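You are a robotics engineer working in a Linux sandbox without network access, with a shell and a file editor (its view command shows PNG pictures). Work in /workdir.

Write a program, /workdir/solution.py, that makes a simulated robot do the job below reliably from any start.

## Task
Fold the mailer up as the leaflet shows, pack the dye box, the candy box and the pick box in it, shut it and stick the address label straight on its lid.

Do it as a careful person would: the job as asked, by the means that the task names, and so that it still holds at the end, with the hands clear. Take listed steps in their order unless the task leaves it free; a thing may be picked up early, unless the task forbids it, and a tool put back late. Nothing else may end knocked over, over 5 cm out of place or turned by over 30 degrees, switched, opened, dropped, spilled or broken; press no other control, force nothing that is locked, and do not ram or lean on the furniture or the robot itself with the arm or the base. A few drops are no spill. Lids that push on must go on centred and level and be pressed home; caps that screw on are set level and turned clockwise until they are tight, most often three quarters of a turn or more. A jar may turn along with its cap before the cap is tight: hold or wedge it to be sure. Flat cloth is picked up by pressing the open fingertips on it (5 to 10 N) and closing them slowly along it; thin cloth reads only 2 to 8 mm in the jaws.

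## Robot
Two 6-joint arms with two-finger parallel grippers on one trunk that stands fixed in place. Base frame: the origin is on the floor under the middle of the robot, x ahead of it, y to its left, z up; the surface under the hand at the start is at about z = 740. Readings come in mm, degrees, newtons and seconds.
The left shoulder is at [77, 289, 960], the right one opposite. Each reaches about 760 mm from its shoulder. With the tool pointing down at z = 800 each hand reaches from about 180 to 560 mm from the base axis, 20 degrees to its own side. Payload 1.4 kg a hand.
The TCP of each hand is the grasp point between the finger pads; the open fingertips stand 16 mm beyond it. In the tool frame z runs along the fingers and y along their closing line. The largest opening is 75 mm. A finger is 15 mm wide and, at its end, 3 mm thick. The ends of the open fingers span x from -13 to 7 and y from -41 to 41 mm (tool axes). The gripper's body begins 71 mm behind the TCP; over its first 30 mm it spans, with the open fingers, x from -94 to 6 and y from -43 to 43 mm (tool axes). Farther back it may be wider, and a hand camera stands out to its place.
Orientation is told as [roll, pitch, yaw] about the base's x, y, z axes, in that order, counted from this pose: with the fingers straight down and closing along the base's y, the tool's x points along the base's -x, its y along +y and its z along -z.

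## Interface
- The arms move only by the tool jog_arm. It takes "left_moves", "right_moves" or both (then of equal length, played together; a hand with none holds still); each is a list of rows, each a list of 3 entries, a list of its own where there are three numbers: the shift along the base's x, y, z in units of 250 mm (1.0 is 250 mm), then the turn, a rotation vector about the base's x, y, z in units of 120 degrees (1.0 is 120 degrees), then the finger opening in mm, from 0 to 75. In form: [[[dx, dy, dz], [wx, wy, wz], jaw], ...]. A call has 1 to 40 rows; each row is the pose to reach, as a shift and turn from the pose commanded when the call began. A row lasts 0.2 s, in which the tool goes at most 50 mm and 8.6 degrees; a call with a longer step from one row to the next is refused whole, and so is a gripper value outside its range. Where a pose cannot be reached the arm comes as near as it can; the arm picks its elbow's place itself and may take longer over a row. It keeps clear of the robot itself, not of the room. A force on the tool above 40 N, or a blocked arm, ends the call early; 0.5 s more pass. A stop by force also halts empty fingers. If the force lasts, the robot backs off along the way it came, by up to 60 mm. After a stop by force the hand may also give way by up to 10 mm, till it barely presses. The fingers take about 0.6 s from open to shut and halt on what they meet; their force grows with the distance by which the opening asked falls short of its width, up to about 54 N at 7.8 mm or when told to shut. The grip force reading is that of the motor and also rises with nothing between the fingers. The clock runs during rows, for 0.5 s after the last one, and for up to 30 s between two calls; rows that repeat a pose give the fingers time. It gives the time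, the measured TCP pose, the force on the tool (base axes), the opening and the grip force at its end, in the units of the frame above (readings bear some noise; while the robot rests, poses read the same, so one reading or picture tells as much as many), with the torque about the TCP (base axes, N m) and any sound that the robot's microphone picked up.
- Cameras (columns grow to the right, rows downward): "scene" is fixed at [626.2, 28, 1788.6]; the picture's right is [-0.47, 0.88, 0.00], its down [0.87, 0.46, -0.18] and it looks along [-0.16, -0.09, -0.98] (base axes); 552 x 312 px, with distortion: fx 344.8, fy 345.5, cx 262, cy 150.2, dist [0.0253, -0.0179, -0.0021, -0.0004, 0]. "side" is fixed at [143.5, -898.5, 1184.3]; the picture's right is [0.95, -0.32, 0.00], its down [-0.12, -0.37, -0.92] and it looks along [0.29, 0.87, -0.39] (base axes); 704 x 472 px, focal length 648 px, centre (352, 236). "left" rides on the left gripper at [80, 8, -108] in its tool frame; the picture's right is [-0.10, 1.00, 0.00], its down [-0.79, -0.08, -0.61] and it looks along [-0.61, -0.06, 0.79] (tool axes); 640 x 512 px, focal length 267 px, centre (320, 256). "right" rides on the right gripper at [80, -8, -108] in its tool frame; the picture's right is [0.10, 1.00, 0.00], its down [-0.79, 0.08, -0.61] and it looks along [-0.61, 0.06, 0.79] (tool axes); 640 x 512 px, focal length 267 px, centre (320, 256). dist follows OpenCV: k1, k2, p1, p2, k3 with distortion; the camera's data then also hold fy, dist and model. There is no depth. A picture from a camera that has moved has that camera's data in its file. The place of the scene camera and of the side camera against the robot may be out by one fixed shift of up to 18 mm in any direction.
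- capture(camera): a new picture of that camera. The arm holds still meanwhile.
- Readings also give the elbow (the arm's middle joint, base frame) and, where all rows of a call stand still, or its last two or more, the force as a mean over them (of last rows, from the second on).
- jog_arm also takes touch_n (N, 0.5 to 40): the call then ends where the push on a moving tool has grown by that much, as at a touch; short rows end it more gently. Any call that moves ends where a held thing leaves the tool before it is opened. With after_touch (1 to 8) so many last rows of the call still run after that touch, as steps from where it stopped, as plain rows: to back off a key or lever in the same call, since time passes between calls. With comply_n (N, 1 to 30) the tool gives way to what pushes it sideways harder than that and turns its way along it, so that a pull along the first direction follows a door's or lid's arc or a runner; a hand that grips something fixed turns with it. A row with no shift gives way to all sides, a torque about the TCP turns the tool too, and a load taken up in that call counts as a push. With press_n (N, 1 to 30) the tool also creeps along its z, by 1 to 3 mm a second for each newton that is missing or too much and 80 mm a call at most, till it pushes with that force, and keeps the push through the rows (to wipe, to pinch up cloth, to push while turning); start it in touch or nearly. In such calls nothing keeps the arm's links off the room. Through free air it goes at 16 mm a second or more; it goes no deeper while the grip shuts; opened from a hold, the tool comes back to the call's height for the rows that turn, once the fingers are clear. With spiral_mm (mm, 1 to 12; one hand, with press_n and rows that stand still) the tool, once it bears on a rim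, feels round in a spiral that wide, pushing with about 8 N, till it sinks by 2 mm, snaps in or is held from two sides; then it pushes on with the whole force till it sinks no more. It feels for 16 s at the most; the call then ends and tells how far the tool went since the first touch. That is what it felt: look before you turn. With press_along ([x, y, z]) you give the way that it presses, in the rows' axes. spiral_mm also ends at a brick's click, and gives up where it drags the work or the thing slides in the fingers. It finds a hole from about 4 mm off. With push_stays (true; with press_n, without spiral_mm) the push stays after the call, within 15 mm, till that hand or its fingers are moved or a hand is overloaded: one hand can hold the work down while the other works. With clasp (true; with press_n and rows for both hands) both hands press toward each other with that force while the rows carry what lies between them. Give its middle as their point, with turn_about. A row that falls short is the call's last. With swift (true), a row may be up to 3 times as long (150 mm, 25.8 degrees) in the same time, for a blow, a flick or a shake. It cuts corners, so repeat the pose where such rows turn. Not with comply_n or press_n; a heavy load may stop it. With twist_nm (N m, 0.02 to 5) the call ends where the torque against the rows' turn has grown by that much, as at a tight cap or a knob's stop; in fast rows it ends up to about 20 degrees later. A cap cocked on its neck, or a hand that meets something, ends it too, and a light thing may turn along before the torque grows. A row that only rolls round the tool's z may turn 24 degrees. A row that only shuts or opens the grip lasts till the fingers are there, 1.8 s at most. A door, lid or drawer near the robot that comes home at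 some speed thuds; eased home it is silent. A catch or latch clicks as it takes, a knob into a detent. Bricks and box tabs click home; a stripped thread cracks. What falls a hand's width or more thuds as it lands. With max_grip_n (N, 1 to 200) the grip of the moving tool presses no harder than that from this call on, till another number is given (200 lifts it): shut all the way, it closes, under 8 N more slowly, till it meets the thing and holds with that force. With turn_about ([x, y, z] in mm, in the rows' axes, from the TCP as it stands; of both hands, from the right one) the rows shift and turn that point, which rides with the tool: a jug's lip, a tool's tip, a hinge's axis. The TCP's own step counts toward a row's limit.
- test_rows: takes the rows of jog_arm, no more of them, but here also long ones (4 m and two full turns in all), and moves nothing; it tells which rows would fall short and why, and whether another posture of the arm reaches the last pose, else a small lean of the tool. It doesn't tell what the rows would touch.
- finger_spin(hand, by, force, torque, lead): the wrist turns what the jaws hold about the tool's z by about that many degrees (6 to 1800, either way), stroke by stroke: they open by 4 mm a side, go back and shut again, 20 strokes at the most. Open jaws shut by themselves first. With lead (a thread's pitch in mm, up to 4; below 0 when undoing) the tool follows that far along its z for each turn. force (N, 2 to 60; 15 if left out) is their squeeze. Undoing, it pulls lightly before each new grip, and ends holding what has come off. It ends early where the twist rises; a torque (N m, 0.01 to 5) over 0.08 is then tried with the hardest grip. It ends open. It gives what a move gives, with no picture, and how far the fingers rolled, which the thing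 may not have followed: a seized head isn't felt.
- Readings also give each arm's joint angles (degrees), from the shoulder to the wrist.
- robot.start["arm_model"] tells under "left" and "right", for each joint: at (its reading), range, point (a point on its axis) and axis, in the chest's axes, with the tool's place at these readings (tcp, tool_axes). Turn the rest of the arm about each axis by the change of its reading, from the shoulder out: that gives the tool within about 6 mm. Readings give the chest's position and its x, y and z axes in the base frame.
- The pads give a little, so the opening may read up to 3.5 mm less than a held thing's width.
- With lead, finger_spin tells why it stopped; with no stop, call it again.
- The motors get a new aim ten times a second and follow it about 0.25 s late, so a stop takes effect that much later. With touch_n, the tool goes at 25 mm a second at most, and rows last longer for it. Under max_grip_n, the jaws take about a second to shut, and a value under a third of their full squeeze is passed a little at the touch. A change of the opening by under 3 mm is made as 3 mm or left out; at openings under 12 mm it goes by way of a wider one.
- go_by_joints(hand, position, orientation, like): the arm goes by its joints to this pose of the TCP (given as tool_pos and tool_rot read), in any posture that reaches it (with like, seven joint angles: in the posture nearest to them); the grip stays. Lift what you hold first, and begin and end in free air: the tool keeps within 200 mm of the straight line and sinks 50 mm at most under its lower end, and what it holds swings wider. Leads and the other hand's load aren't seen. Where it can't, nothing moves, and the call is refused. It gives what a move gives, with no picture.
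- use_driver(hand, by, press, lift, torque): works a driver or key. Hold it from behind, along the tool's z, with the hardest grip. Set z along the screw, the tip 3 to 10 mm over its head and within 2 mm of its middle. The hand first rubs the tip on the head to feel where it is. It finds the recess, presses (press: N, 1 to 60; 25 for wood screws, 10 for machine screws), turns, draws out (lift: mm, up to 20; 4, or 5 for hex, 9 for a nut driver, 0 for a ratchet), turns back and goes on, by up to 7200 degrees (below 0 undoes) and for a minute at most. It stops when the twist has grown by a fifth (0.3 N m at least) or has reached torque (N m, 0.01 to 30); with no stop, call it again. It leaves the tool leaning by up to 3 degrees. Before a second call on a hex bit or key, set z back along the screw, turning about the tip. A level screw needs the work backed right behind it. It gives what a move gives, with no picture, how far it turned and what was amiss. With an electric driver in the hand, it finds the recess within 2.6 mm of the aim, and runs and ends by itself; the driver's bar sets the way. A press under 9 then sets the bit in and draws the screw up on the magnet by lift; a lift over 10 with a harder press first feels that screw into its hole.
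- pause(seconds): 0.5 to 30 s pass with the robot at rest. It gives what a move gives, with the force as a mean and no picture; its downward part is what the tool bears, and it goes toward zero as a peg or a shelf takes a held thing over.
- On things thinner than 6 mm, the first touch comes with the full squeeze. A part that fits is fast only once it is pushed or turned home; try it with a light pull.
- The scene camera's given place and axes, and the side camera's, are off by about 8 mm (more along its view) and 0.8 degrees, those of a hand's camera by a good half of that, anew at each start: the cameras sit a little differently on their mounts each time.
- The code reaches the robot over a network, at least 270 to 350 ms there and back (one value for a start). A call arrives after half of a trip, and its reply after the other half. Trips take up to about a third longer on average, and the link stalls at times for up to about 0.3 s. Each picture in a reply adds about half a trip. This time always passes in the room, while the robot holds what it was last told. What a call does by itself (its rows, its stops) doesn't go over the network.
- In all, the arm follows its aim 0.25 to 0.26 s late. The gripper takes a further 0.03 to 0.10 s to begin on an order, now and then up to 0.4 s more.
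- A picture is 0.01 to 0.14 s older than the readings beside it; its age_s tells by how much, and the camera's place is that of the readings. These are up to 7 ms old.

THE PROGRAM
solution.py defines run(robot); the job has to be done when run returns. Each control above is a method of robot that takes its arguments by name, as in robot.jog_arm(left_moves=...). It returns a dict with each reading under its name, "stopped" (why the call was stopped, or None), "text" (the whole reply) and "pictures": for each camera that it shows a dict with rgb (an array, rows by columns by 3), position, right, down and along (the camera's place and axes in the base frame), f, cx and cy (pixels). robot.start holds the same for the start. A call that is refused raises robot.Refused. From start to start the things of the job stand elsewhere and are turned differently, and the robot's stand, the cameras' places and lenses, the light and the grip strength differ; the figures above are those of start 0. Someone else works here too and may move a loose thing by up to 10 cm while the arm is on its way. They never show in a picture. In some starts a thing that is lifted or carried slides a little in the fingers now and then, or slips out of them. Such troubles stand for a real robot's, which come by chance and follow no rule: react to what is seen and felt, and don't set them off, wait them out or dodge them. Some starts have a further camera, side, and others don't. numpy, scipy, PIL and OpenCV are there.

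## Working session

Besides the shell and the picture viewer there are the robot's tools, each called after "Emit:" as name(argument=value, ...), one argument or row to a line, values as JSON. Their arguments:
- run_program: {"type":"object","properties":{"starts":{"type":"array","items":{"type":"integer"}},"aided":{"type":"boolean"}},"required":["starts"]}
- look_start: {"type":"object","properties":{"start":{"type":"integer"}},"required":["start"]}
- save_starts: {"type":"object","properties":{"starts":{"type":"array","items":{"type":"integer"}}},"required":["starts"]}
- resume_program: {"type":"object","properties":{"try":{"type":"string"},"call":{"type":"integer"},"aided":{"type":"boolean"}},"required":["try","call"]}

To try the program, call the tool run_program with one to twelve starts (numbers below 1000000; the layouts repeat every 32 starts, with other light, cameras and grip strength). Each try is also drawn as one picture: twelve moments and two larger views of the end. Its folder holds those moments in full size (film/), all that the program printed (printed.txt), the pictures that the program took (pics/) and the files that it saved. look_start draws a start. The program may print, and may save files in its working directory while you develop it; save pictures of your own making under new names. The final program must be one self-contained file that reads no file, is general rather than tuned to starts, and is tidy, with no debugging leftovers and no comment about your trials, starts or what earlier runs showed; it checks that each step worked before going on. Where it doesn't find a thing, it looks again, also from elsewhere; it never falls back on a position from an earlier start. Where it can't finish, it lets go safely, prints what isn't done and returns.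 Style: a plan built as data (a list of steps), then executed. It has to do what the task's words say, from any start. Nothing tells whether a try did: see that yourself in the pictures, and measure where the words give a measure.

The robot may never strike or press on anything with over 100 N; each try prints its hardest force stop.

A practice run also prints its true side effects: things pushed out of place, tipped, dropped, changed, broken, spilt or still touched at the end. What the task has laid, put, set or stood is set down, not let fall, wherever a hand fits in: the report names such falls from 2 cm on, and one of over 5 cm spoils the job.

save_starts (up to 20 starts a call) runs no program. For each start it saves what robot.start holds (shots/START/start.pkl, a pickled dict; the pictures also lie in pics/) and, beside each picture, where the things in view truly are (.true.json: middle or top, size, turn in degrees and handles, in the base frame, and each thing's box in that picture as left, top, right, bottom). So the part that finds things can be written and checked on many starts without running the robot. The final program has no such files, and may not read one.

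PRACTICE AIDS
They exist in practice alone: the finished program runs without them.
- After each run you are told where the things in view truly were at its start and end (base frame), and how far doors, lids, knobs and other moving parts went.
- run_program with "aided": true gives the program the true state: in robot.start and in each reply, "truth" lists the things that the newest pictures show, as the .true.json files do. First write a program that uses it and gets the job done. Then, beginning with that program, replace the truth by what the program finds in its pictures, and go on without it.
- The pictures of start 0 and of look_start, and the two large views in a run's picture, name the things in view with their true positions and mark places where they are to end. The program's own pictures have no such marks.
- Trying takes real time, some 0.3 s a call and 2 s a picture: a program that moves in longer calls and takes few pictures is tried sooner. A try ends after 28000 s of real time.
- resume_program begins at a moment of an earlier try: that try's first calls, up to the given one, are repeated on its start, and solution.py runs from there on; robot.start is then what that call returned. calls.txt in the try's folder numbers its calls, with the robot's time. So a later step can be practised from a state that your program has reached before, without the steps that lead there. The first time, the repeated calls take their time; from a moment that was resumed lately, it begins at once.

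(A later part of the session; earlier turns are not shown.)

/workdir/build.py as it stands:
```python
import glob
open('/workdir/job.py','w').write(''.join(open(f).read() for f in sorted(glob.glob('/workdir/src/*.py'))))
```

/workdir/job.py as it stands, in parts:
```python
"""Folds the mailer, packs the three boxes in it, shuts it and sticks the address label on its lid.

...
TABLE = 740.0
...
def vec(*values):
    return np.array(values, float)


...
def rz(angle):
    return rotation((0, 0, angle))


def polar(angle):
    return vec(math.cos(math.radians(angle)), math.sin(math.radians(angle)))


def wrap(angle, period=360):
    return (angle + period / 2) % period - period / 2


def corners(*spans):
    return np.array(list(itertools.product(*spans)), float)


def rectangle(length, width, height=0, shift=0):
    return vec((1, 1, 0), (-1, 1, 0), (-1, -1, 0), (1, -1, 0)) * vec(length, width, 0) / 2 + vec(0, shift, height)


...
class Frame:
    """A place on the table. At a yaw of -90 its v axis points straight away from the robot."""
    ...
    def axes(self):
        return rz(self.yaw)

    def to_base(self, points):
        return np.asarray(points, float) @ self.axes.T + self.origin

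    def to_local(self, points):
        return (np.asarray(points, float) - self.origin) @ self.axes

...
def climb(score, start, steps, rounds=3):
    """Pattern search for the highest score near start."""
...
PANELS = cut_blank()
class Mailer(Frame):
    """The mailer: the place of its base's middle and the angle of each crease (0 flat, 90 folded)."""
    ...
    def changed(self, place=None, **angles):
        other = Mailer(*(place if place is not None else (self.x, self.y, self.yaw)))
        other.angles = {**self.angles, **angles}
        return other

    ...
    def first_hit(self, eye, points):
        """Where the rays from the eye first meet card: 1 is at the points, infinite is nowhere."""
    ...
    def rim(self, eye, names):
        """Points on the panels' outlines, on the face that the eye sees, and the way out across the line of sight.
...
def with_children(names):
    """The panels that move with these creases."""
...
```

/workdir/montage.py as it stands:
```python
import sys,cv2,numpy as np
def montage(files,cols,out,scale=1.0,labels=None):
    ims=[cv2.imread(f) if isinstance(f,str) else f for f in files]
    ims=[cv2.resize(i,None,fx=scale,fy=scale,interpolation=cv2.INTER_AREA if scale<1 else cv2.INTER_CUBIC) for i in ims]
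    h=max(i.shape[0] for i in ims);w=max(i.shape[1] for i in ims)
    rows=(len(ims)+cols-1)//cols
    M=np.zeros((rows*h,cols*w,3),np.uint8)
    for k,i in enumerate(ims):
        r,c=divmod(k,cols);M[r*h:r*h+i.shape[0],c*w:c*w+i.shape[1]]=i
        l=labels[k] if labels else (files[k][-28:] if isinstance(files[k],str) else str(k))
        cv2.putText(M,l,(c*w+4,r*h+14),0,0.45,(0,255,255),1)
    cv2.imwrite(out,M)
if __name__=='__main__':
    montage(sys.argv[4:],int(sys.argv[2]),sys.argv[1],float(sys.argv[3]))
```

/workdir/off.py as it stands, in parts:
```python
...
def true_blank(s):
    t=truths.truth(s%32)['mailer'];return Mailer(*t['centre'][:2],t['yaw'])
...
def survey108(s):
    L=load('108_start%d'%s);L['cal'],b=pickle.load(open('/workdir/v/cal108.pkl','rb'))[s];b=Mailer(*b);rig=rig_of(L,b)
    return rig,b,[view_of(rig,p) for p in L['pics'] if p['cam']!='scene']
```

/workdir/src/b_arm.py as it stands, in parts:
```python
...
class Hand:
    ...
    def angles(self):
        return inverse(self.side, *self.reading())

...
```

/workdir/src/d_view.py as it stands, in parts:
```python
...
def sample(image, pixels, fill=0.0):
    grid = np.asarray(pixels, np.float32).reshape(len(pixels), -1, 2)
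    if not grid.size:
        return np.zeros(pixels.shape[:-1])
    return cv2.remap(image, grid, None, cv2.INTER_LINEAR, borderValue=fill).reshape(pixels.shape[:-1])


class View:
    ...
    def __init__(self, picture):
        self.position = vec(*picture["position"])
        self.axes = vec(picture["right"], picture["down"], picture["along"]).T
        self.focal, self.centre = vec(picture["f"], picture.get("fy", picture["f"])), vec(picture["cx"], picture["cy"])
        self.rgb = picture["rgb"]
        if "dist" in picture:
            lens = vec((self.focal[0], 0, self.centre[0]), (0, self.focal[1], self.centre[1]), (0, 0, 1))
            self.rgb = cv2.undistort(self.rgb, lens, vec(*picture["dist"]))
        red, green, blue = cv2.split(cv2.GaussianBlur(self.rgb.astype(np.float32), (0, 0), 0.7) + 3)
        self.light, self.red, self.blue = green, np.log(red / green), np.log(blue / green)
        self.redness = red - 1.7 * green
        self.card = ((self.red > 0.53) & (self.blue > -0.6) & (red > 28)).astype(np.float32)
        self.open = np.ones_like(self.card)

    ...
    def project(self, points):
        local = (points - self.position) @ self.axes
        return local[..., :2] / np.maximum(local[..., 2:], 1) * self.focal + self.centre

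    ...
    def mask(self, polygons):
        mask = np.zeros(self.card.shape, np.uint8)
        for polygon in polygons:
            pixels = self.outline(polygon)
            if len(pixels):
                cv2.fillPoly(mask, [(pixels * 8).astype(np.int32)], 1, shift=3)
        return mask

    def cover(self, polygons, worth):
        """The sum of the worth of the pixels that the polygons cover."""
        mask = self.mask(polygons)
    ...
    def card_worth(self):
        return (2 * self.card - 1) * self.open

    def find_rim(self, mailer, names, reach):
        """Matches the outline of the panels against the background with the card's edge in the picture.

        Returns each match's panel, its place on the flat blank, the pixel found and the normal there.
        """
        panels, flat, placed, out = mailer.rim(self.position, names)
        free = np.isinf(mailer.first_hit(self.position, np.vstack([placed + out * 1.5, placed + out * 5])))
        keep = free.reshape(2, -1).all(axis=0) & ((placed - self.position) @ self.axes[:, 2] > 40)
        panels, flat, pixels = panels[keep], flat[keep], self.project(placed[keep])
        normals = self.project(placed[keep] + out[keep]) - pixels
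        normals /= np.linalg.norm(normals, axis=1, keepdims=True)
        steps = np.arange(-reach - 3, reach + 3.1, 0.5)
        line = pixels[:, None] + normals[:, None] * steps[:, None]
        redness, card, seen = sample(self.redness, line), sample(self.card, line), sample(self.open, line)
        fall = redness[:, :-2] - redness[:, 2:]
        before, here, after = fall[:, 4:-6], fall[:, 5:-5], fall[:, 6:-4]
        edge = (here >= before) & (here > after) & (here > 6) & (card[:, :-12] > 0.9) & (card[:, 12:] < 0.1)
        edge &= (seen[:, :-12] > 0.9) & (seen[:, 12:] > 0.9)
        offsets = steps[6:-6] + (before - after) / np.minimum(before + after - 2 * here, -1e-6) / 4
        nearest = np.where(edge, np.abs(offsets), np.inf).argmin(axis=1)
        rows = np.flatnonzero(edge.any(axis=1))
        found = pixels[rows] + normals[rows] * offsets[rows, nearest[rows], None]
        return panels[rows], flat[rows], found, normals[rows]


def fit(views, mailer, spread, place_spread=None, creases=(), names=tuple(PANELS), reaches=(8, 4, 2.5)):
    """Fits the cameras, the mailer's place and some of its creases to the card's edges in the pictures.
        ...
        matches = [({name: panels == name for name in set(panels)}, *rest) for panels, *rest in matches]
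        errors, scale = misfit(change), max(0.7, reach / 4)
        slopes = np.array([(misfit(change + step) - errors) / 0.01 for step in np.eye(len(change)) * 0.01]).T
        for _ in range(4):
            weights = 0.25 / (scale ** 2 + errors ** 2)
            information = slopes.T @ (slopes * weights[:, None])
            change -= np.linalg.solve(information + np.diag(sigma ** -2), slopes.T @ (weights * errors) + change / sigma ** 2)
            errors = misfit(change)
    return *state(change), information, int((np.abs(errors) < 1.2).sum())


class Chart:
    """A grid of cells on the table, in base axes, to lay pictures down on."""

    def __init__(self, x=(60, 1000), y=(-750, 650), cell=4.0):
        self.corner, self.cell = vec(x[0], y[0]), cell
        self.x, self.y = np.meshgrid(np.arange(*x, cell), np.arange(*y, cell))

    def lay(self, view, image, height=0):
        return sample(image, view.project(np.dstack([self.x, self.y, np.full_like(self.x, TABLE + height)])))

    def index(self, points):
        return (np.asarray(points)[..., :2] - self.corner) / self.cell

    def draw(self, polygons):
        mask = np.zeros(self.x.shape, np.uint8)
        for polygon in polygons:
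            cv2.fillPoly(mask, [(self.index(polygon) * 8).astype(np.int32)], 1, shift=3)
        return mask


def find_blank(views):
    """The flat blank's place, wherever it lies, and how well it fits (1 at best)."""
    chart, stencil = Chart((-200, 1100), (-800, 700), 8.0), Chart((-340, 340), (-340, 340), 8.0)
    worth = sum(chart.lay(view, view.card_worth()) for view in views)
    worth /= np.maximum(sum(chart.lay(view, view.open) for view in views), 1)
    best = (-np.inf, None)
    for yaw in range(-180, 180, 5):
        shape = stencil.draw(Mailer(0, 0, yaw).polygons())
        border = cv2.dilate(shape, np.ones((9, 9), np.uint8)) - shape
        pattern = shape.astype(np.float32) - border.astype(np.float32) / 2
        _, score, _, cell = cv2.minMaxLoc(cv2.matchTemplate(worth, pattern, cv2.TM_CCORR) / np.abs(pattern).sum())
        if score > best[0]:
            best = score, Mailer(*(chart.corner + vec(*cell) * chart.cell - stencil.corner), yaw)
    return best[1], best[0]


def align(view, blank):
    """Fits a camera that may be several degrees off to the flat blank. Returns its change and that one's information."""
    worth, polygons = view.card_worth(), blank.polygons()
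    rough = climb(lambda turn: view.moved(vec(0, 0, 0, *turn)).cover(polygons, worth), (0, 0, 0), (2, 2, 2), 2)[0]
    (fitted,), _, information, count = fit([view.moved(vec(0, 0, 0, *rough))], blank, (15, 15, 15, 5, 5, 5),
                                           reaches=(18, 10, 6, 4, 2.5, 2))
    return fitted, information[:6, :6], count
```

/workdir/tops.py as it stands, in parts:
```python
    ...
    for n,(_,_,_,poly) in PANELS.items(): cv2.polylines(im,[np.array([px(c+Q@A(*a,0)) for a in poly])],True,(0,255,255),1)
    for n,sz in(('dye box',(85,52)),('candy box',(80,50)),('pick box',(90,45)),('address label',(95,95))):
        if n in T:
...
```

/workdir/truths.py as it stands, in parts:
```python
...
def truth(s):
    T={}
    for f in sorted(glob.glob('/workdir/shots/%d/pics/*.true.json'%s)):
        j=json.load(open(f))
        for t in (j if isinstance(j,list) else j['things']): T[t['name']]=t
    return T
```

View /workdir/v/m.png

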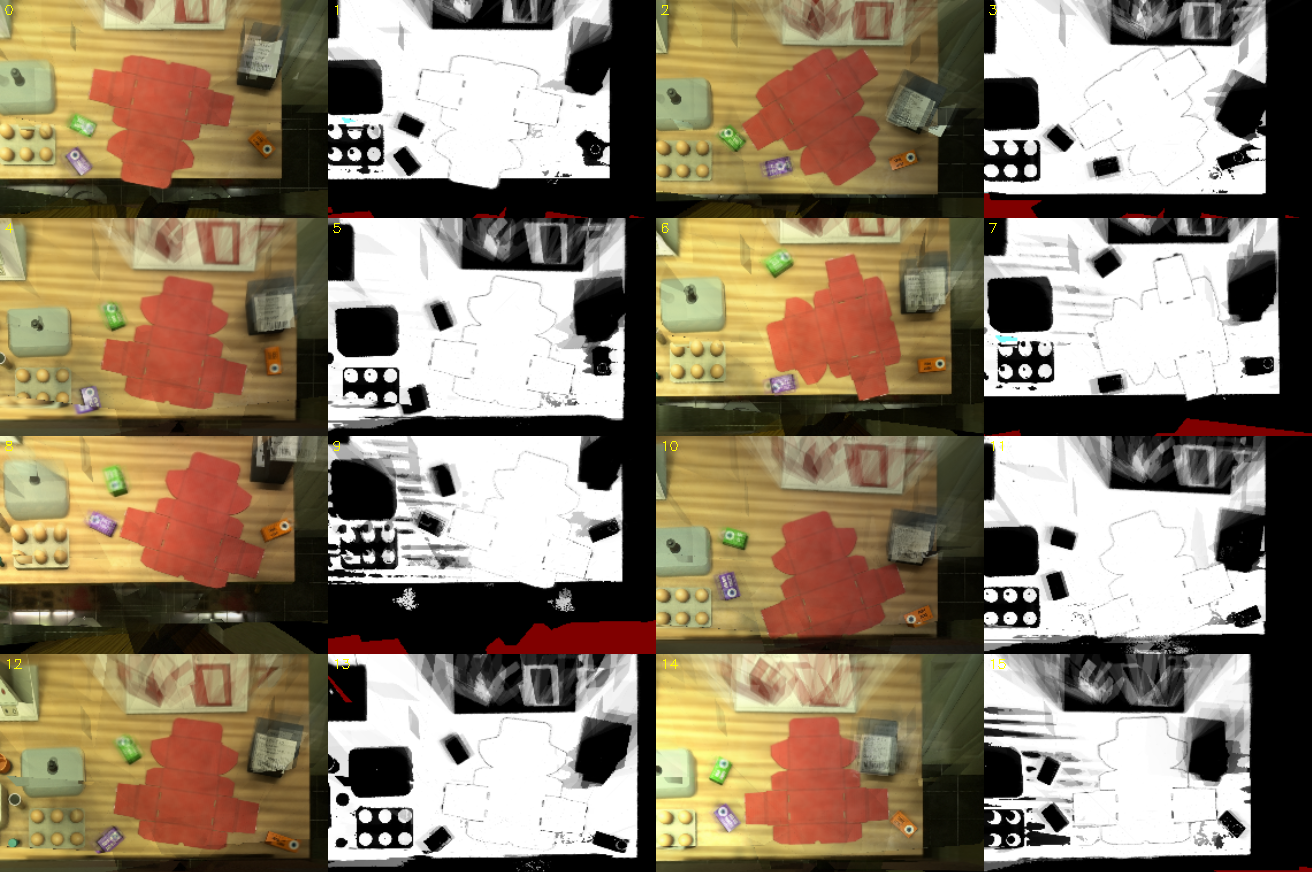

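```bash
cd /workdir; python3 - <<'E'
f='src/d_view.py';s=open(f).read()
a=s.index('class Chart:')
s=s[:a]+'''def edge_support(view, mailer, names):
    """How well the picture bears out the outlines of these panels, also where card lies behind them."""
    _, _, placed, out = mailer.rim(view.position, names)
    seen = (mailer.first_hit(view.position, placed + out * 1.5) > 0.98) & ((placed - view.position) @ view.axes[:, 2] > 40)
    pixels = view.project(placed[seen])
    normals = view.project(placed[seen] + out[seen]) - pixels
    size = np.linalg.norm(normals, axis=1, keepdims=True)
    normals /= size
    across = sample(view.shade, pixels[:, None] + normals[:, None] * vec(-3, -1, 1, 3)[:, None])
    along = sample(view.shade, pixels[:, None] + normals[:, None, ::-1] * vec((2, -2), (-2, 2)))
    step = np.abs(across[:, 2] - across[:, 1]) + np.abs(across[:, 3] - across[:, 0]) / 3 - np.abs(along[:, 0] - along[:, 1]) / 3
    step = np.maximum(step, 0) ** 2
    return float(((step / (step + 0.05) - 0.35) * sample(view.open, pixels) * size[:, 0] * 5).sum())


def scan_crease(views, mailer, name, low, high):
    """The angle of one crease that the pictures bear out best, with a slight lean to the one expected."""
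    names, worths = with_children([name]), [view.card_worth() for view in views]

    def score(angle):
        model = mailer.changed(**{name: angle})
        polygons = model.polygons()
        support = sum(edge_support(view, model, names) + view.cover(polygons, worth) / 25 for view, worth in zip(views, worths))
        return support - 0.1 * abs(angle - mailer.angles[name])

    best = max(np.arange(low, high + 1, 2.5), key=score)
    return max(best + np.arange(-1.5, 1.6, 0.75), key=score)


def locate(views, mailer, spans, far=False):
    """Finds the mailer's place, and the creases in spans, near where they are expected.

    Returns the mailer as seen and the share of its expected outline that the pictures show.
    """
    worths = [view.card_worth() for view in views]

    def cover(place):
        polygons = mailer.changed(place).polygons()
        return sum(view.cover(polygons, worth) for view, worth in zip(views, worths))

    place = vec(mailer.x, mailer.y, mailer.yaw)
    if far:
        place = max(place + corners(range(-120, 121, 30), range(-120, 121, 30), range(-45, 46, 15)), key=cover)
    model = mailer.changed(climb(cover, place, (8, 8, 4))[0])
    spread, still = (1, 1, 1, 0.15, 0.15, 0.15), [name for name in PANELS if name not in with_children(spans)]
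    moved, model, _, _ = fit(views, model, spread, (10, 10, 4), names=still)
    for name, span in spans.items():
        model.angles[name] = scan_crease(moved, model, name, *span)
    _, model, _, (found, sought) = fit(views, model, spread, (5, 5, 2), tuple(spans), reaches=(4, 2.5))
    return model, found / max(sought, 40)


'''+s[a:]
s=s.replace("self.redness = red - 1.7 * green","self.redness, self.shade = red - 1.7 * green, np.log(green + 8)")
s=s.replace("return panels[rows], flat[rows], found, normals[rows]","self.sought = int(sample(self.open, pixels).sum())\n        return panels[rows], flat[rows], found, normals[rows]")
s=s.replace("information, int((np.abs(errors) < 1.2).sum())","information, (int((np.abs(errors) < 1.5).sum()), sum(view.sought for view in moved))")
s=s.replace("(fitted,), _, information, count = fit(","(fitted,), _, information, (count, _) = fit(")
a=s.index('def find_blank(');b=s.index('def align(')
s=s[:a]+'''    def merge(self, views, evidence, height=0):
        """The mean of some evidence over the pictures, with steep views counting most."""
        total, weights = 0, 1e-3
        for view in views:
            slant = np.hypot(self.x - view.position[0], self.y - view.position[1]) / (view.position[2] - TABLE - height)
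            weight = self.lay(view, view.open * np.where(view.rgb[..., 0] > 250, 0.1, 1).astype(np.float32), height)
            weight /= (1 + slant ** 2) ** 2
            total, weights = total + weight * self.lay(view, evidence(view).astype(np.float32), height), weights + weight
        return (total / weights).astype(np.float32)

    def match(self, layers, yaws):
        """The best place for a pattern and its score. A layer is (evidence, weight, polygons, polygons to leave out)."""
        radius = self.cell * (2 + max(np.hypot(*polygon.T[:2]).max() for layer in layers for polygon in layer[2]) // self.cell)
        stencil, pad = Chart((-radius, radius + 1), (-radius, radius + 1), self.cell), int(radius / self.cell)
        best = (None, -np.inf)
        for yaw in yaws:
            turn, scores = rz(yaw).T, 0
            for evidence, weight, polygons, holes in layers:
                shape = stencil.draw([each @ turn for each in polygons]) > stencil.draw([each @ turn for each in holes])
                scores += cv2.matchTemplate(np.pad(evidence, pad), (shape / shape.sum() * weight).astype(np.float32), cv2.TM_CCORR)
            _, score, _, cell = cv2.minMaxLoc(scores)
            if score > best[1]:
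                best = Frame(*(self.corner + vec(*cell) * self.cell), yaw), score
        return best


def find_blank(views):
    """The flat blank, wherever it lies, and how well it fits (1 at best)."""
    chart, polygons = Chart(cell=8.0), [panel.outline for panel in PANELS.values()]
    card = chart.merge(views, lambda view: view.card)
    border = [polygon + (*(30 * polar(angle)), 0) for polygon in polygons for angle in range(0, 360, 90)]
    place, score = chart.match([(card, 1, polygons, []), (card, -0.6, border, polygons)], range(-180, 180, 5))
    return Mailer(place.x, place.y, place.yaw), score


'''+s[b:]
s=s.replace("        return mask\n\n\n    def merge","        return mask\n\n    def merge")
open(f,'w').write(s)
E
cat > src/d_view2.py <<'E'


# ---------------------------------------------------------------- the table, the boxes and the label

BOX_HEIGHT = 16
BOXES = {"pick box": (90, 45), "candy box": (80, 50), "dye box": (85, 52)}
LABEL, LABEL_HEIGHT = 95, 75


def wood_colour(views, blank):
    """Red, blue and light of the table round the blank, as one camera shows them."""
    chart = Chart(cell=8.0)
    shape = chart.draw(blank.polygons())
    ring = cv2.dilate(shape, np.ones((11, 11))) > cv2.dilate(shape, np.ones((5, 5)))
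    pixels = [np.dstack([chart.lay(view, image) for image in (view.red, view.blue, view.light)])
              [ring & (chart.lay(view, view.open) > 0.9)] for view in views]
    return np.median(np.vstack(pixels), axis=0)


def tints(view):
    """How much redder, bluer and lighter than the table each pixel is."""
    return view.red - view.wood[0], view.blue - view.wood[1], view.light / view.wood[2]


def bare(view):
    """Pixels that show the table or the card."""
    red, blue, light = tints(view)
    return ((np.abs(red - 0.06) < 0.19) & (np.abs(blue + 0.02) < 0.21) & (light > 0.25)) | (view.card > 0)


def box_colour(view, name):
    red, blue, light = tints(view)
    return {"pick box": (red > 0.15) & (blue < -0.2), "candy box": (red < -0.28) & (blue < 0.2),
            "dye box": (red > -0.2) & (red < 0.3) & (blue > 0.38) & (light > 0.3)}[name]


def find_box(views, name, chart, clear=None):
    """A box that lies on the table: its place (u along its long side), or None."""
    length, width = BOXES[name]
    table = chart.merge(views, bare, BOX_HEIGHT - 4)
    other = chart.merge(views, lambda view: ~bare(view), BOX_HEIGHT - 4)
    colour = chart.merge(views, lambda view: box_colour(view, name), BOX_HEIGHT - 4)
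    top = [rectangle(length + 2, width + 2)]
    layers = [(other, 1, top, []), (np.minimum(2 * colour, 1), 0.6, top, []), (table, 0.8, [rectangle(length + 26, width + 26)], top)]
    place, _ = chart.match(layers, range(0, 180, 6))
    place, score = chart.match(layers, place.yaw + np.arange(-4, 5, 2))
    return place, score


def find_label(views, chart):
    """The label on its feeder: its place (v points from its free end to the feeder), or None."""
    def white(view):
        _, blue, light = tints(view)
        return cv2.morphologyEx(((blue > 0.27) & (light > 0.65)).astype(np.uint8), cv2.MORPH_CLOSE, np.ones((7, 7)))

    paper = chart.merge(views, white, LABEL_HEIGHT)
    dark = chart.merge(views, lambda view: (tints(view)[2] < 0.55) & ~bare(view), LABEL_HEIGHT)
    sheet = [rectangle(LABEL, LABEL)]
    layers = [(paper, 1, sheet, []), (paper, -1, [rectangle(LABEL + 24, LABEL + 24)], sheet),
              (dark, 0.6, [rectangle(120, 118, shift=35)], sheet)]
    place, _ = chart.match(layers, range(-180, 180, 6))
    return chart.match(layers, place.yaw + np.arange(-4, 4.1, 0.5))


class Table:
    """Where the table top is and what stands on it, apart from the mailer and the boxes."""

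    def __init__(self, views, blank, boxes):
        self.chart = chart = Chart()
        loose = [place.to_base(rectangle(BOXES[name][0] + 30, BOXES[name][1] + 30)) for name, place in boxes.items()]
        free = (chart.merge(views, bare) > 0.4) | (cv2.dilate(chart.draw(blank.polygons()), np.ones((3, 3))) > 0)
        pieces, _ = ndimage.label(ndimage.binary_opening(free, np.ones((3, 3))))
        free = pieces == np.bincount(pieces.ravel())[1:].argmax() + 1
        self.front = float(np.median([row[cells].min() for row, cells in zip(chart.x, free) if cells.sum() > 50]))
        top = np.zeros(free.shape, np.uint8)
        cv2.fillConvexPoly(top, cv2.convexHull(cv2.findNonZero((free & (chart.x >= self.front)).astype(np.uint8))), 1)
        inner = ndimage.binary_erosion(top, iterations=3)
        self.taken = ndimage.binary_opening(inner & ~free & (chart.draw(loose) == 0), np.ones((5, 5)))
        self.to_things = (ndimage.distance_transform_edt(~self.taken) * chart.cell).astype(np.float32)
        self.to_edge = (ndimage.distance_transform_edt(top) * chart.cell).astype(np.float32)

    def room(self, points):
        """How far these points are from the nearest thing that stands on the table."""
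        return sample(self.to_things, self.chart.index(points), 500.0)

    def inset(self, points):
        """How far within the table's edge these points are."""
        return sample(self.to_edge, self.chart.index(points))
E
python3 build.py; cat > t.py <<'E'
from off import *
ims=[];O={}
for s in (0,1,2,14,15,19,27,29):
    rig,b,V=survey108(s);tb=true_blank(s);T=truths.truth(s);t=time.time()
    for side in(1,-1):
        own=[v for v in V if v.side==side];w=wood_colour(own,b)
        for v in own: v.wood=w
    def err(p,n,per):
        c=b.to_base(tb.to_local(T[n]['centre']));return vec(p.x-c[0],p.y-c[1],wrap(p.yaw-T[n]['yaw']-b.yaw+tb.yaw,per)).round().astype(int).tolist()
    B={};o=''
    for n in BOXES: B[n],sc=find_box(V,n,Chart());o+=' %s %.2f %s'%(n[:3],sc,err(B[n],n,180))
    l,sc=find_label(V,Chart());tab=Table(V,b,B);print(s,o,'label %.2f'%sc,err(l,'address label',360),tab.front,'%.1fs'%(time.time()-t),find_blank(V)[1]);O[s]=(b,B,l,tab)
    im=np.dstack([np.where(tab.to_edge>0,200,0)]*3).astype(np.uint8);im[tab.taken]=60;im[tab.chart.draw(b.polygons())>0]=(60,60,220)
    im[tab.chart.draw([p.to_base(rectangle(*BOXES[n])) for n,p in B.items()]+[l.to_base(rectangle(95,95))])>0]=(0,200,0);ims.append(np.ascontiguousarray(im.swapaxes(0,1)[::-1,::-1]))
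montage(ims,4,'v/m.png',.95);pickle.dump(O,open('v/scenes.pkl','wb'))
E
python3 t.py
```

```text
0  pic 2.15 [2, 1, 1] can 2.14 [1, -2, -3] dye 2.20 [0, 0, 4] label 1.42 [4, 0, 0] 240.0 3.2s 0.9368516206741333
1  pic 2.05 [1, 1, -2] can 2.19 [1, -2, -3] dye 2.15 [3, 1, 3] label 1.33 [-1, 1, -2] 184.0 2.8s 0.9130496382713318
2  pic 2.10 [3, 2, 4] can 2.12 [-2, -2, 2] dye 2.14 [0, -3, 1] label 1.41 [3, 2, -1] 128.0 2.7s 0.9437500834465027
14  pic 2.15 [3, -1, -3] can 2.01 [-5, -1, 7] dye 2.06 [-3, 1, 1] label 1.33 [3, 3, -90] 244.0 2.5s 0.9309694766998291
15  pic 2.11 [-4, 5, 0] can 2.02 [4, 1, 1] dye 2.09 [5, 1, -1] label 1.33 [-1, 1, 178] 352.0 2.4s 0.9167546033859253
19  pic 1.93 [-2, 8, -2] can 2.14 [-2, -2, -2] dye 2.18 [0, -4, -4] label 1.17 [0, 0, -1] 104.0 2.7s 0.9029422402381897
27  pic 2.10 [-4, 1, 2] can 2.11 [0, -5, 0] dye 2.18 [2, 0, 0] label 1.38 [-1, -1, -4] 148.0 2.6s 0.9185706377029419
29  pic 1.93 [-2, 1, -4] can 2.08 [1, -1, 3] dye 2.19 [1, -3, 4] label 1.32 [0, 2, -3] 148.0 3.0s 0.9179232120513916
```

View /workdir/v/m.png

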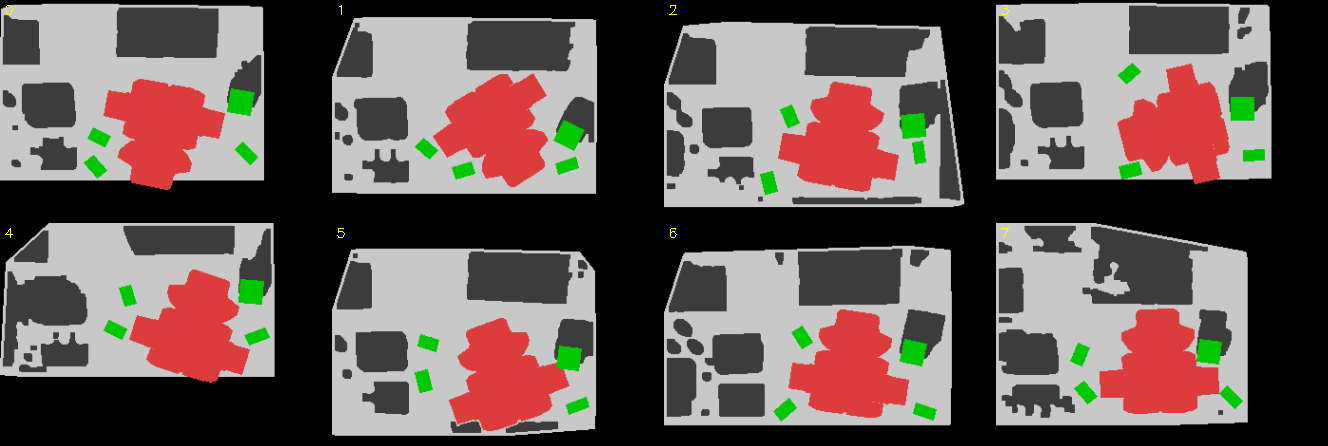

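```bash
cd /workdir; ls; wc -l src/*.py *.py; cat src/a_geometry.py src/b_arm.py
```

```text
__pycache__
build.py
calfit.py
chk.py
cl.py
comp.py
dev.py
geo.py
job.py
kin.py
lib.py
montage.py
ms.py
off.py
old
ops.py
ops2.py
ops3.py
ops4.py
ops5.py
ops6.py
ops7.py
ops8.py
ops9.py
pics
probe_an.py
rect.py
rig.py
runs
shots
solution.py
src
start0
survey.py
t.py
t2.py
t3.py
t4.py
tops.py
truths.py
v
vis.py
   111 src/a_geometry.py
   259 src/b_arm.py
   122 src/c_mailer.py
   254 src/d_view.py
    88 src/d_view2.py
   102 src/e_rig.py
    44 src/f_survey.py
     2 build.py
    26 calfit.py
    13 chk.py
     9 cl.py
    28 comp.py
    19 dev.py
    61 geo.py
   980 job.py
    75 kin.py
    85 lib.py
    14 montage.py
     6 ms.py
    32 off.py
    80 ops.py
    52 ops2.py
    50 ops3.py
    87 ops4.py
    43 ops5.py
    97 ops6.py
   149 ops7.py
   123 ops8.py
    40 ops9.py
    13 probe_an.py
    21 rect.py
    59 rig.py
     7 solution.py
    12 survey.py
    15 t.py
    34 t2.py
    28 t3.py
    38 t4.py
    23 tops.py
     7 truths.py
   105 vis.py
  3413 total
"""Folds the mailer, packs the three boxes in it, shuts it and sticks the address label on its lid.

Lengths are in mm, angles in degrees and forces in N. Hand poses are written for the right hand in a
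frame on the table (u to the right, v away from the robot, z up) and are mirrored for the left hand.
"""
import copy
import itertools
import math
import re
from dataclasses import dataclass, replace

import cv2
import numpy as np
from scipy import ndimage
from scipy.optimize import least_squares
from scipy.spatial.transform import Rotation

TABLE = 740.0
UPRIGHT = np.eye(3)


class Trouble(Exception):
    """A step did not go as it should."""


# ---------------------------------------------------------------- geometry

def vec(*values):
    return np.array(values, float)


def rotation(vector):
    return cv2.Rodrigues(np.radians(np.asarray(vector, float)))[0]


def rotation_vector(matrix):
    return Rotation.from_matrix(matrix).as_rotvec(degrees=True)


def rx(angle):
    return rotation((angle, 0, 0))


def ry(angle):
    return rotation((0, angle, 0))


def rz(angle):
    return rotation((0, 0, angle))


def polar(angle):
    return vec(math.cos(math.radians(angle)), math.sin(math.radians(angle)))


def wrap(angle, period=360):
    return (angle + period / 2) % period - period / 2


def corners(*spans):
    return np.array(list(itertools.product(*spans)), float)


def rectangle(length, width, height=0, shift=0):
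    return vec((1, 1, 0), (-1, 1, 0), (-1, -1, 0), (1, -1, 0)) * vec(length, width, 0) / 2 + vec(0, shift, height)


@dataclass
class Frame:
    """A place on the table. At a yaw of -90 its v axis points straight away from the robot."""
    x: float
    y: float
    yaw: float = -90.0

    @property
    def origin(self):
        return vec(self.x, self.y, TABLE)

    @property
    def axes(self):
        return rz(self.yaw)

    def to_base(self, points):
        return np.asarray(points, float) @ self.axes.T + self.origin

    def to_local(self, points):
        return (np.asarray(points, float) - self.origin) @ self.axes

    def place(self):
        return Frame(self.x, self.y, self.yaw)

    def put(self, other):
        self.x, self.y, self.yaw = other.x, other.y, other.yaw

    def distance(self, other):
        return math.hypot(self.x - other.x, self.y - other.y)


def climb(score, start, steps, rounds=3):
    """Pattern search for the highest score near start."""
    best, steps = np.array(start, float), np.array(steps, float)
    top = score(best)
    for _ in range(rounds):
        for _ in range(12):
            trials = [best + sign * step for step in np.diag(steps) for sign in (1, -1)]
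            scores = [score(trial) for trial in trials]
            if max(scores) <= top:
                break
            best, top = trials[int(np.argmax(scores))], max(scores)
        steps /= 2
    return best, top


# ---------------------------------------------------------------- arms

TIP = 16.0                                              # fingertips beyond the TCP
DOWN = (0, 0, -1)
LEVEL = np.diag([-1.0, 1.0, -1.0])                      # tool axes at roll, pitch, yaw = 0
PLAIN = vec((0, -1, 0), (-1, 0, 0), (0, 0, -1))         # the same in a frame at a yaw of -90
JOINT_RANGE = vec((-148, 173), (-88, 118), (22, 175), (-88, 88), (2, 178), (-118, 118))
STIFFNESS = vec(320, 320, 320, 36, 15, 12)              # N m per radian
SAG = vec(0, 1.5, 0.8, 3.1, 8.0, 1.7)                   # bend beyond the readings, per metre of the hand's lever
FINGER = ((16, -5.5, 2), (-6, -29, 5.5), (-28, -56, 14), (-44, -94, 23), (-55, -94, 24.5))  # z, least x, thickness


def forward(side, angles):
    """TCP, tool axes, joint points and joint axes of the left (side 1) or right (side -1) arm."""
    y = 300 * side
    points = vec((60, y, 960), (80, y, 960), (80, y, 1224), (20, y, 1469), (20, y, 1543), (20, y, 1543))
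    axes = vec((0, 0, -side), (0, 1, 0), (0, 1, 0), (0, 1, 0), (-side, 0, 0), (0, 1, 0))
    turn, shift = UPRIGHT, np.zeros(3)
    for i, angle in enumerate(angles):
        step = rotation(axes[i] * angle)
        placed = turn @ points[i] + shift
        axes[i], turn = turn @ axes[i], turn @ step
        shift, points[i] = placed - turn @ points[i], placed
    return turn @ vec(64, 133.7 * side, 1543) + shift, turn @ vec((1, 0, 0), (0, 0, -side), (0, side, 0)), points, axes


def inverse(side, position, axes):
    """Joint angles for a tool pose, or None beyond the arm's length."""
    wx, wy, wz = (position - 166.3 * axes[:, 2] - 44 * axes[:, 0] - (60, 300 * side, 960)).tolist()
    (xx, yx, zx), (xy, yy, zy), (xz, yz, zz) = axes.tolist()
    swing = math.atan2(wy, wx)
    cos, sin = math.cos(swing), math.sin(swing)
    pitch = math.atan2(zx * cos + zy * sin, zz) % math.tau
    out, up = math.hypot(wx, wy) - 20 - 74 * math.sin(pitch), wz - 74 * math.cos(pitch)
    upper, fore = 264, math.hypot(60, 245)
    bend = (out ** 2 + up ** 2 - upper ** 2 - fore ** 2) / (2 * upper * fore)
    if abs(bend) > 1:
        return None
    bend = math.acos(bend)
    shoulder = math.atan2(out, up) - math.atan2(fore * math.sin(bend), upper + fore * math.cos(bend))
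    elbow = bend + math.atan2(60, 245)
    tilt = math.acos(max(-1, min(1, side * (zx * sin - zy * cos))))
    a, b, c = cos * math.cos(pitch), sin * math.cos(pitch), -math.sin(pitch)
    roll = side * math.atan2(a * yx + b * yy + c * yz, a * xx + b * xy + c * xz)
    return np.degrees((-side * swing, shoulder, elbow, pitch - shoulder - elbow, tilt, roll))


def leeway(side, position, axes):
    """How far the joints stay within their ranges."""
    angles = inverse(side, position, axes)
    if angles is None:
        return -60.0
    return min((angles - JOINT_RANGE[:, 0]).min(), (JOINT_RANGE[:, 1] - angles).min())


def within_reach(side, position, axes):
    """The pose itself, or the nearest one pitched about the fingertips that the arm reaches."""
    if leeway(side, position, axes) > 0.5:
        return position, axes
    tip = position + TIP * axes[:, 2]
    across = vec(300 * side - tip[1], tip[0] - 60, 0)
    for angle, sign in itertools.product(range(1, 50), (1, -1)):
        pitched = rotation(across / np.linalg.norm(across) * angle * sign) @ axes
        if leeway(side, tip - TIP * pitched[:, 2], pitched) > 0.5:
            return tip - TIP * pitched[:, 2], pitched
    raise Trouble("a pose is out of reach")


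def levers(side, angles, point=None):
    """Joint torques in N m per newton at a point, or else at the hand's centre of mass."""
    position, axes, points, joint_axes = forward(side, angles)
    point = position - axes @ (30, 0, 85) if point is None else point
    return np.cross(joint_axes, (point - points) / 1000)


class Calibration:
    """How an arm truly stands: shift and turn of its base, joint offsets, shift and turn of its camera."""
    USUAL = vec(1.8, 0, -1, 0, -1, 0, 0, 0.2, 0.1, 0.1, 0, 0, 0, 0, 0, 0, 0, 0)
    SPREAD = vec(9, 2.5, 1, 0.35, 0.5, 0.4, 0.5, 0.5, 0.4, 1.9, 1.6, 2.8, 4, 3.5, 6, 0.4, 0.4, 0.4)

    def __init__(self, side, values=USUAL):
        self.side, self.values, self.offsets, self.mount = side, values, values[6:12], values[12:]
        shoulder = vec(60, 300 * side, 960)
        self.turn = rotation(values[3:6])
        self.shift = values[:3] + shoulder - self.turn @ shoulder

    def bend(self, angles):
        return self.offsets + SAG * (levers(self.side, angles) @ DOWN)

    def true_pose(self, angles):
        """TCP, tool axes and joint points at these joint readings."""
        position, axes, points, _ = forward(self.side, angles + self.bend(angles))
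        return self.turn @ position + self.shift, self.turn @ axes, points @ self.turn.T + self.shift

    def readings(self, position, axes):
        """The joint readings at which the tool truly has this pose, or a near one."""
        angles = inverse(self.side, *within_reach(self.side, self.turn.T @ (position - self.shift), self.turn.T @ axes))
        return angles - self.bend(angles)

    def camera_pose(self, view):
        """Where the hand's camera truly was for a picture."""
        (read, read_axes), (position, axes, _) = forward(self.side, view.angles)[:2], self.true_pose(view.angles)
        position = position + axes @ (read_axes.T @ (view.given.position - read) + self.mount[:3])
        return position, axes @ rotation(self.mount[3:]) @ read_axes.T @ view.given.axes

    def fingertip_pixels(self, view):
        """Where the open fingertips show in a picture."""
        position, axes = forward(self.side, view.angles)[:2]
        camera = view.given.moved(np.r_[axes @ self.mount[:3], axes @ self.mount[3:]])
        return camera.project(corners((6,), (-39.2, 39.2), (15.5,)) @ axes.T + position)


def gripper_parts(jaw):
    """The gripper as convex sets of points in tool axes: finger pieces, body, motor and camera."""
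    parts = [np.vstack([corners((x, 6.5), (sign * jaw / 2, sign * (jaw / 2 + thick)), (z,)) for z, x, thick in pair])
             for pair in zip(FINGER, FINGER[1:]) for sign in (1, -1)]
    motor = vec(*[(*(30 * polar(angle) - (44, 0)), z) for angle in range(0, 360, 45) for z in (-81, -205)])
    return parts + [corners((-94, 7), (-43, 43), (-53, -81)), motor, corners((-15, 108), (-20, 20), (-106, -140))]


@dataclass
class Spot:
    """A pose of the hand, given by where a fingertip is."""
    tip: tuple
    turn: np.ndarray = None     # from fingers down, closing along u
    jaw: float = 0
    push: tuple = (0, 0, 0)     # force that the tip is to exert
    finger: int = 0             # which tip: 0 midway; unturned, 1 is the outer and -1 the inner one
    grip: float = None          # opening to ask for, where the card is to keep the fingers at jaw

    def __post_init__(self):
        self.tip = np.array(self.tip, float)
        self.turn = UPRIGHT if self.turn is None else self.turn

    def shifted(self, u=0, v=0, z=0):
        return replace(self, tip=self.tip + (u, v, z))

    def backed(self, distance):
        """The same pose, drawn back along the fingers."""
        return replace(self, tip=self.tip + distance * self.turn[:, 2])


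class Hand:
    """One arm. It keeps track of its commanded pose and allows for the give of its joints."""

    def __init__(self, rig, name, frame):
        self.rig, self.name, self.frame = rig, name, frame
        self.side = 1 if name == "left" else -1
        self.mirror = np.diag([-self.side, 1.0, 1.0])
        self.calibration = Calibration(self.side)
        self.aim, self.jaw = self.reading(), min(75.0, self.opening)

    @property
    def other(self):
        return self.rig.right if self.side == 1 else self.rig.left

    @property
    def opening(self):
        return self.rig.last[self.name + "_opening"]

    def reading(self):
        turn = Rotation.from_euler("xyz", self.rig.last[self.name + "_tool_rot"], degrees=True).as_matrix()
        return vec(*self.rig.last[self.name + "_tool_pos"]), turn @ LEVEL

    def angles(self):
        return inverse(self.side, *self.reading())

    def true_pose(self):
        return self.calibration.true_pose(self.angles())

    def spot(self, finger=0):
        """Where the hand is now, in its frame."""
        position, axes = self.true_pose()[:2]
        turn = self.mirror @ self.frame.axes.T @ axes @ np.diag([1, -self.side, 1]) @ PLAIN.T
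        tip = self.mirror @ self.frame.to_local(position) + turn @ vec(finger * self.opening / 2, 0, -TIP)
        return Spot(tip, turn, self.opening, finger=finger, grip=self.jaw)

    def pose(self, spot, frame=None):
        """TCP and tool axes for a spot."""
        frame = frame or self.frame
        centre = spot.tip - spot.turn @ vec(spot.finger * spot.jaw / 2, 0, -TIP)
        axes = frame.axes @ self.mirror @ spot.turn @ PLAIN @ np.diag([1, -self.side, 1])
        return frame.to_base(self.mirror @ centre), axes

    def leeway(self, spots, frame=None):
        return min(leeway(self.side, *self.pose(spot, frame)) for spot in spots)

    def command(self, spot):
        """The pose and opening to command so that the hand comes to the spot and pushes as it says."""
        angles = self.calibration.readings(*self.pose(spot))
        position, axes = forward(self.side, angles)[:2]
        tip = position + axes @ (0, self.side * spot.finger * spot.jaw / 2, TIP)
        torque = levers(self.side, angles, tip) @ self.frame.axes @ self.mirror @ spot.push
        position, axes = forward(self.side, angles + np.degrees(torque / STIFFNESS))[:2]
        return position, axes, spot.jaw if spot.grip is None else spot.grip

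    def push(self):
        """The force that the fingertips exert, from how far the joints trail their command."""
        position, axes = self.reading()
        angles, aimed = self.angles(), inverse(self.side, *within_reach(self.side, *self.aim))
        weight = 1 / vec(1, 1, 1, 0.15, 0.1, 0.1)
        lever = levers(self.side, angles, position + TIP * axes[:, 2]) * weight[:, None]
        force = np.linalg.lstsq(lever, np.radians(aimed - angles) * STIFFNESS * weight, rcond=None)[0]
        return self.mirror @ self.frame.axes.T @ force

    def go(self, *spots, **options):
        return self.follow([self.command(spot) for spot in spots], **options)

    def grip(self, jaw, rest=3, **options):
        return self.follow([(*self.aim, jaw)], rest=rest, **options)

    def nudge(self, shift, **options):
        return self.follow([(self.aim[0] + shift, self.aim[1], self.jaw)], **options)

    def follow(self, goals, speed=200, spin=40, rest=0, **options):
        """Moves through commanded poses, then stands still for so many rows. Returns what was heard."""
        rows, (position, axes) = [], self.aim
        for goal, goal_axes, jaw in goals:
            turn = rotation_vector(goal_axes @ axes.T)
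            count = math.ceil(5 * max(np.linalg.norm(goal - position) / speed, np.linalg.norm(turn) / spin, 1e-6))
            for share in np.arange(1, count + 1) / count:
                between = position + share * (goal - position), rotation(share * turn) @ axes
                rows.append((*within_reach(self.side, *between), jaw))
            position, axes = goal, goal_axes
        rows += rows[-1:] * rest
        heard = ""
        while rows:
            done = self.send(rows[:40], options)
            rows, heard = rows[done:], heard + str(self.rig.last.get("heard") or "")
        return heard

    def send(self, rows, options):
        """One jog call. Returns how many of the rows are done."""
        start, start_axes = self.aim
        moves = [[((position - start) / 250).tolist(), (rotation_vector(axes @ start_axes.T) / 120).tolist(), float(jaw)]
                 for position, axes, jaw in rows]
        reply = self.rig.call("jog_arm", **{self.name + "_moves": moves}, **options)
        stopped = str(reply["stopped"] or "")
        row = re.search(r"row (\d+)", stopped)
        done = min(max(int(row.group(1)), 1), len(rows)) if row else len(rows)
        position, axes, self.jaw = rows[done - 1]
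        if "press_n" in options:
            height = self.reading()[0][2] - max(0, reply[self.name + "_contact_force"][2]) / 2
            position = vec(*position[:2], height)
        self.aim = self.reading() if "now the measured" in stopped else (position, axes)
        if stopped and "left the tool" not in stopped:
            self.aim = self.reading()
            raise Trouble(f"the {self.name} hand was stopped: {stopped}")
        return done

    def anchor(self):
        """Makes the commanded pose certain again after pressing. The hand has to be in free air."""
        position, axes = self.reading()
        angles = Rotation.from_matrix(axes @ LEVEL).as_euler("xyz", degrees=True)
        self.rig.call("go_by_joints", hand=self.name, position=position.tolist(), orientation=angles.tolist(),
                      like=self.rig.last[self.name + "_joint angles"])
        self.aim = position, axes
```

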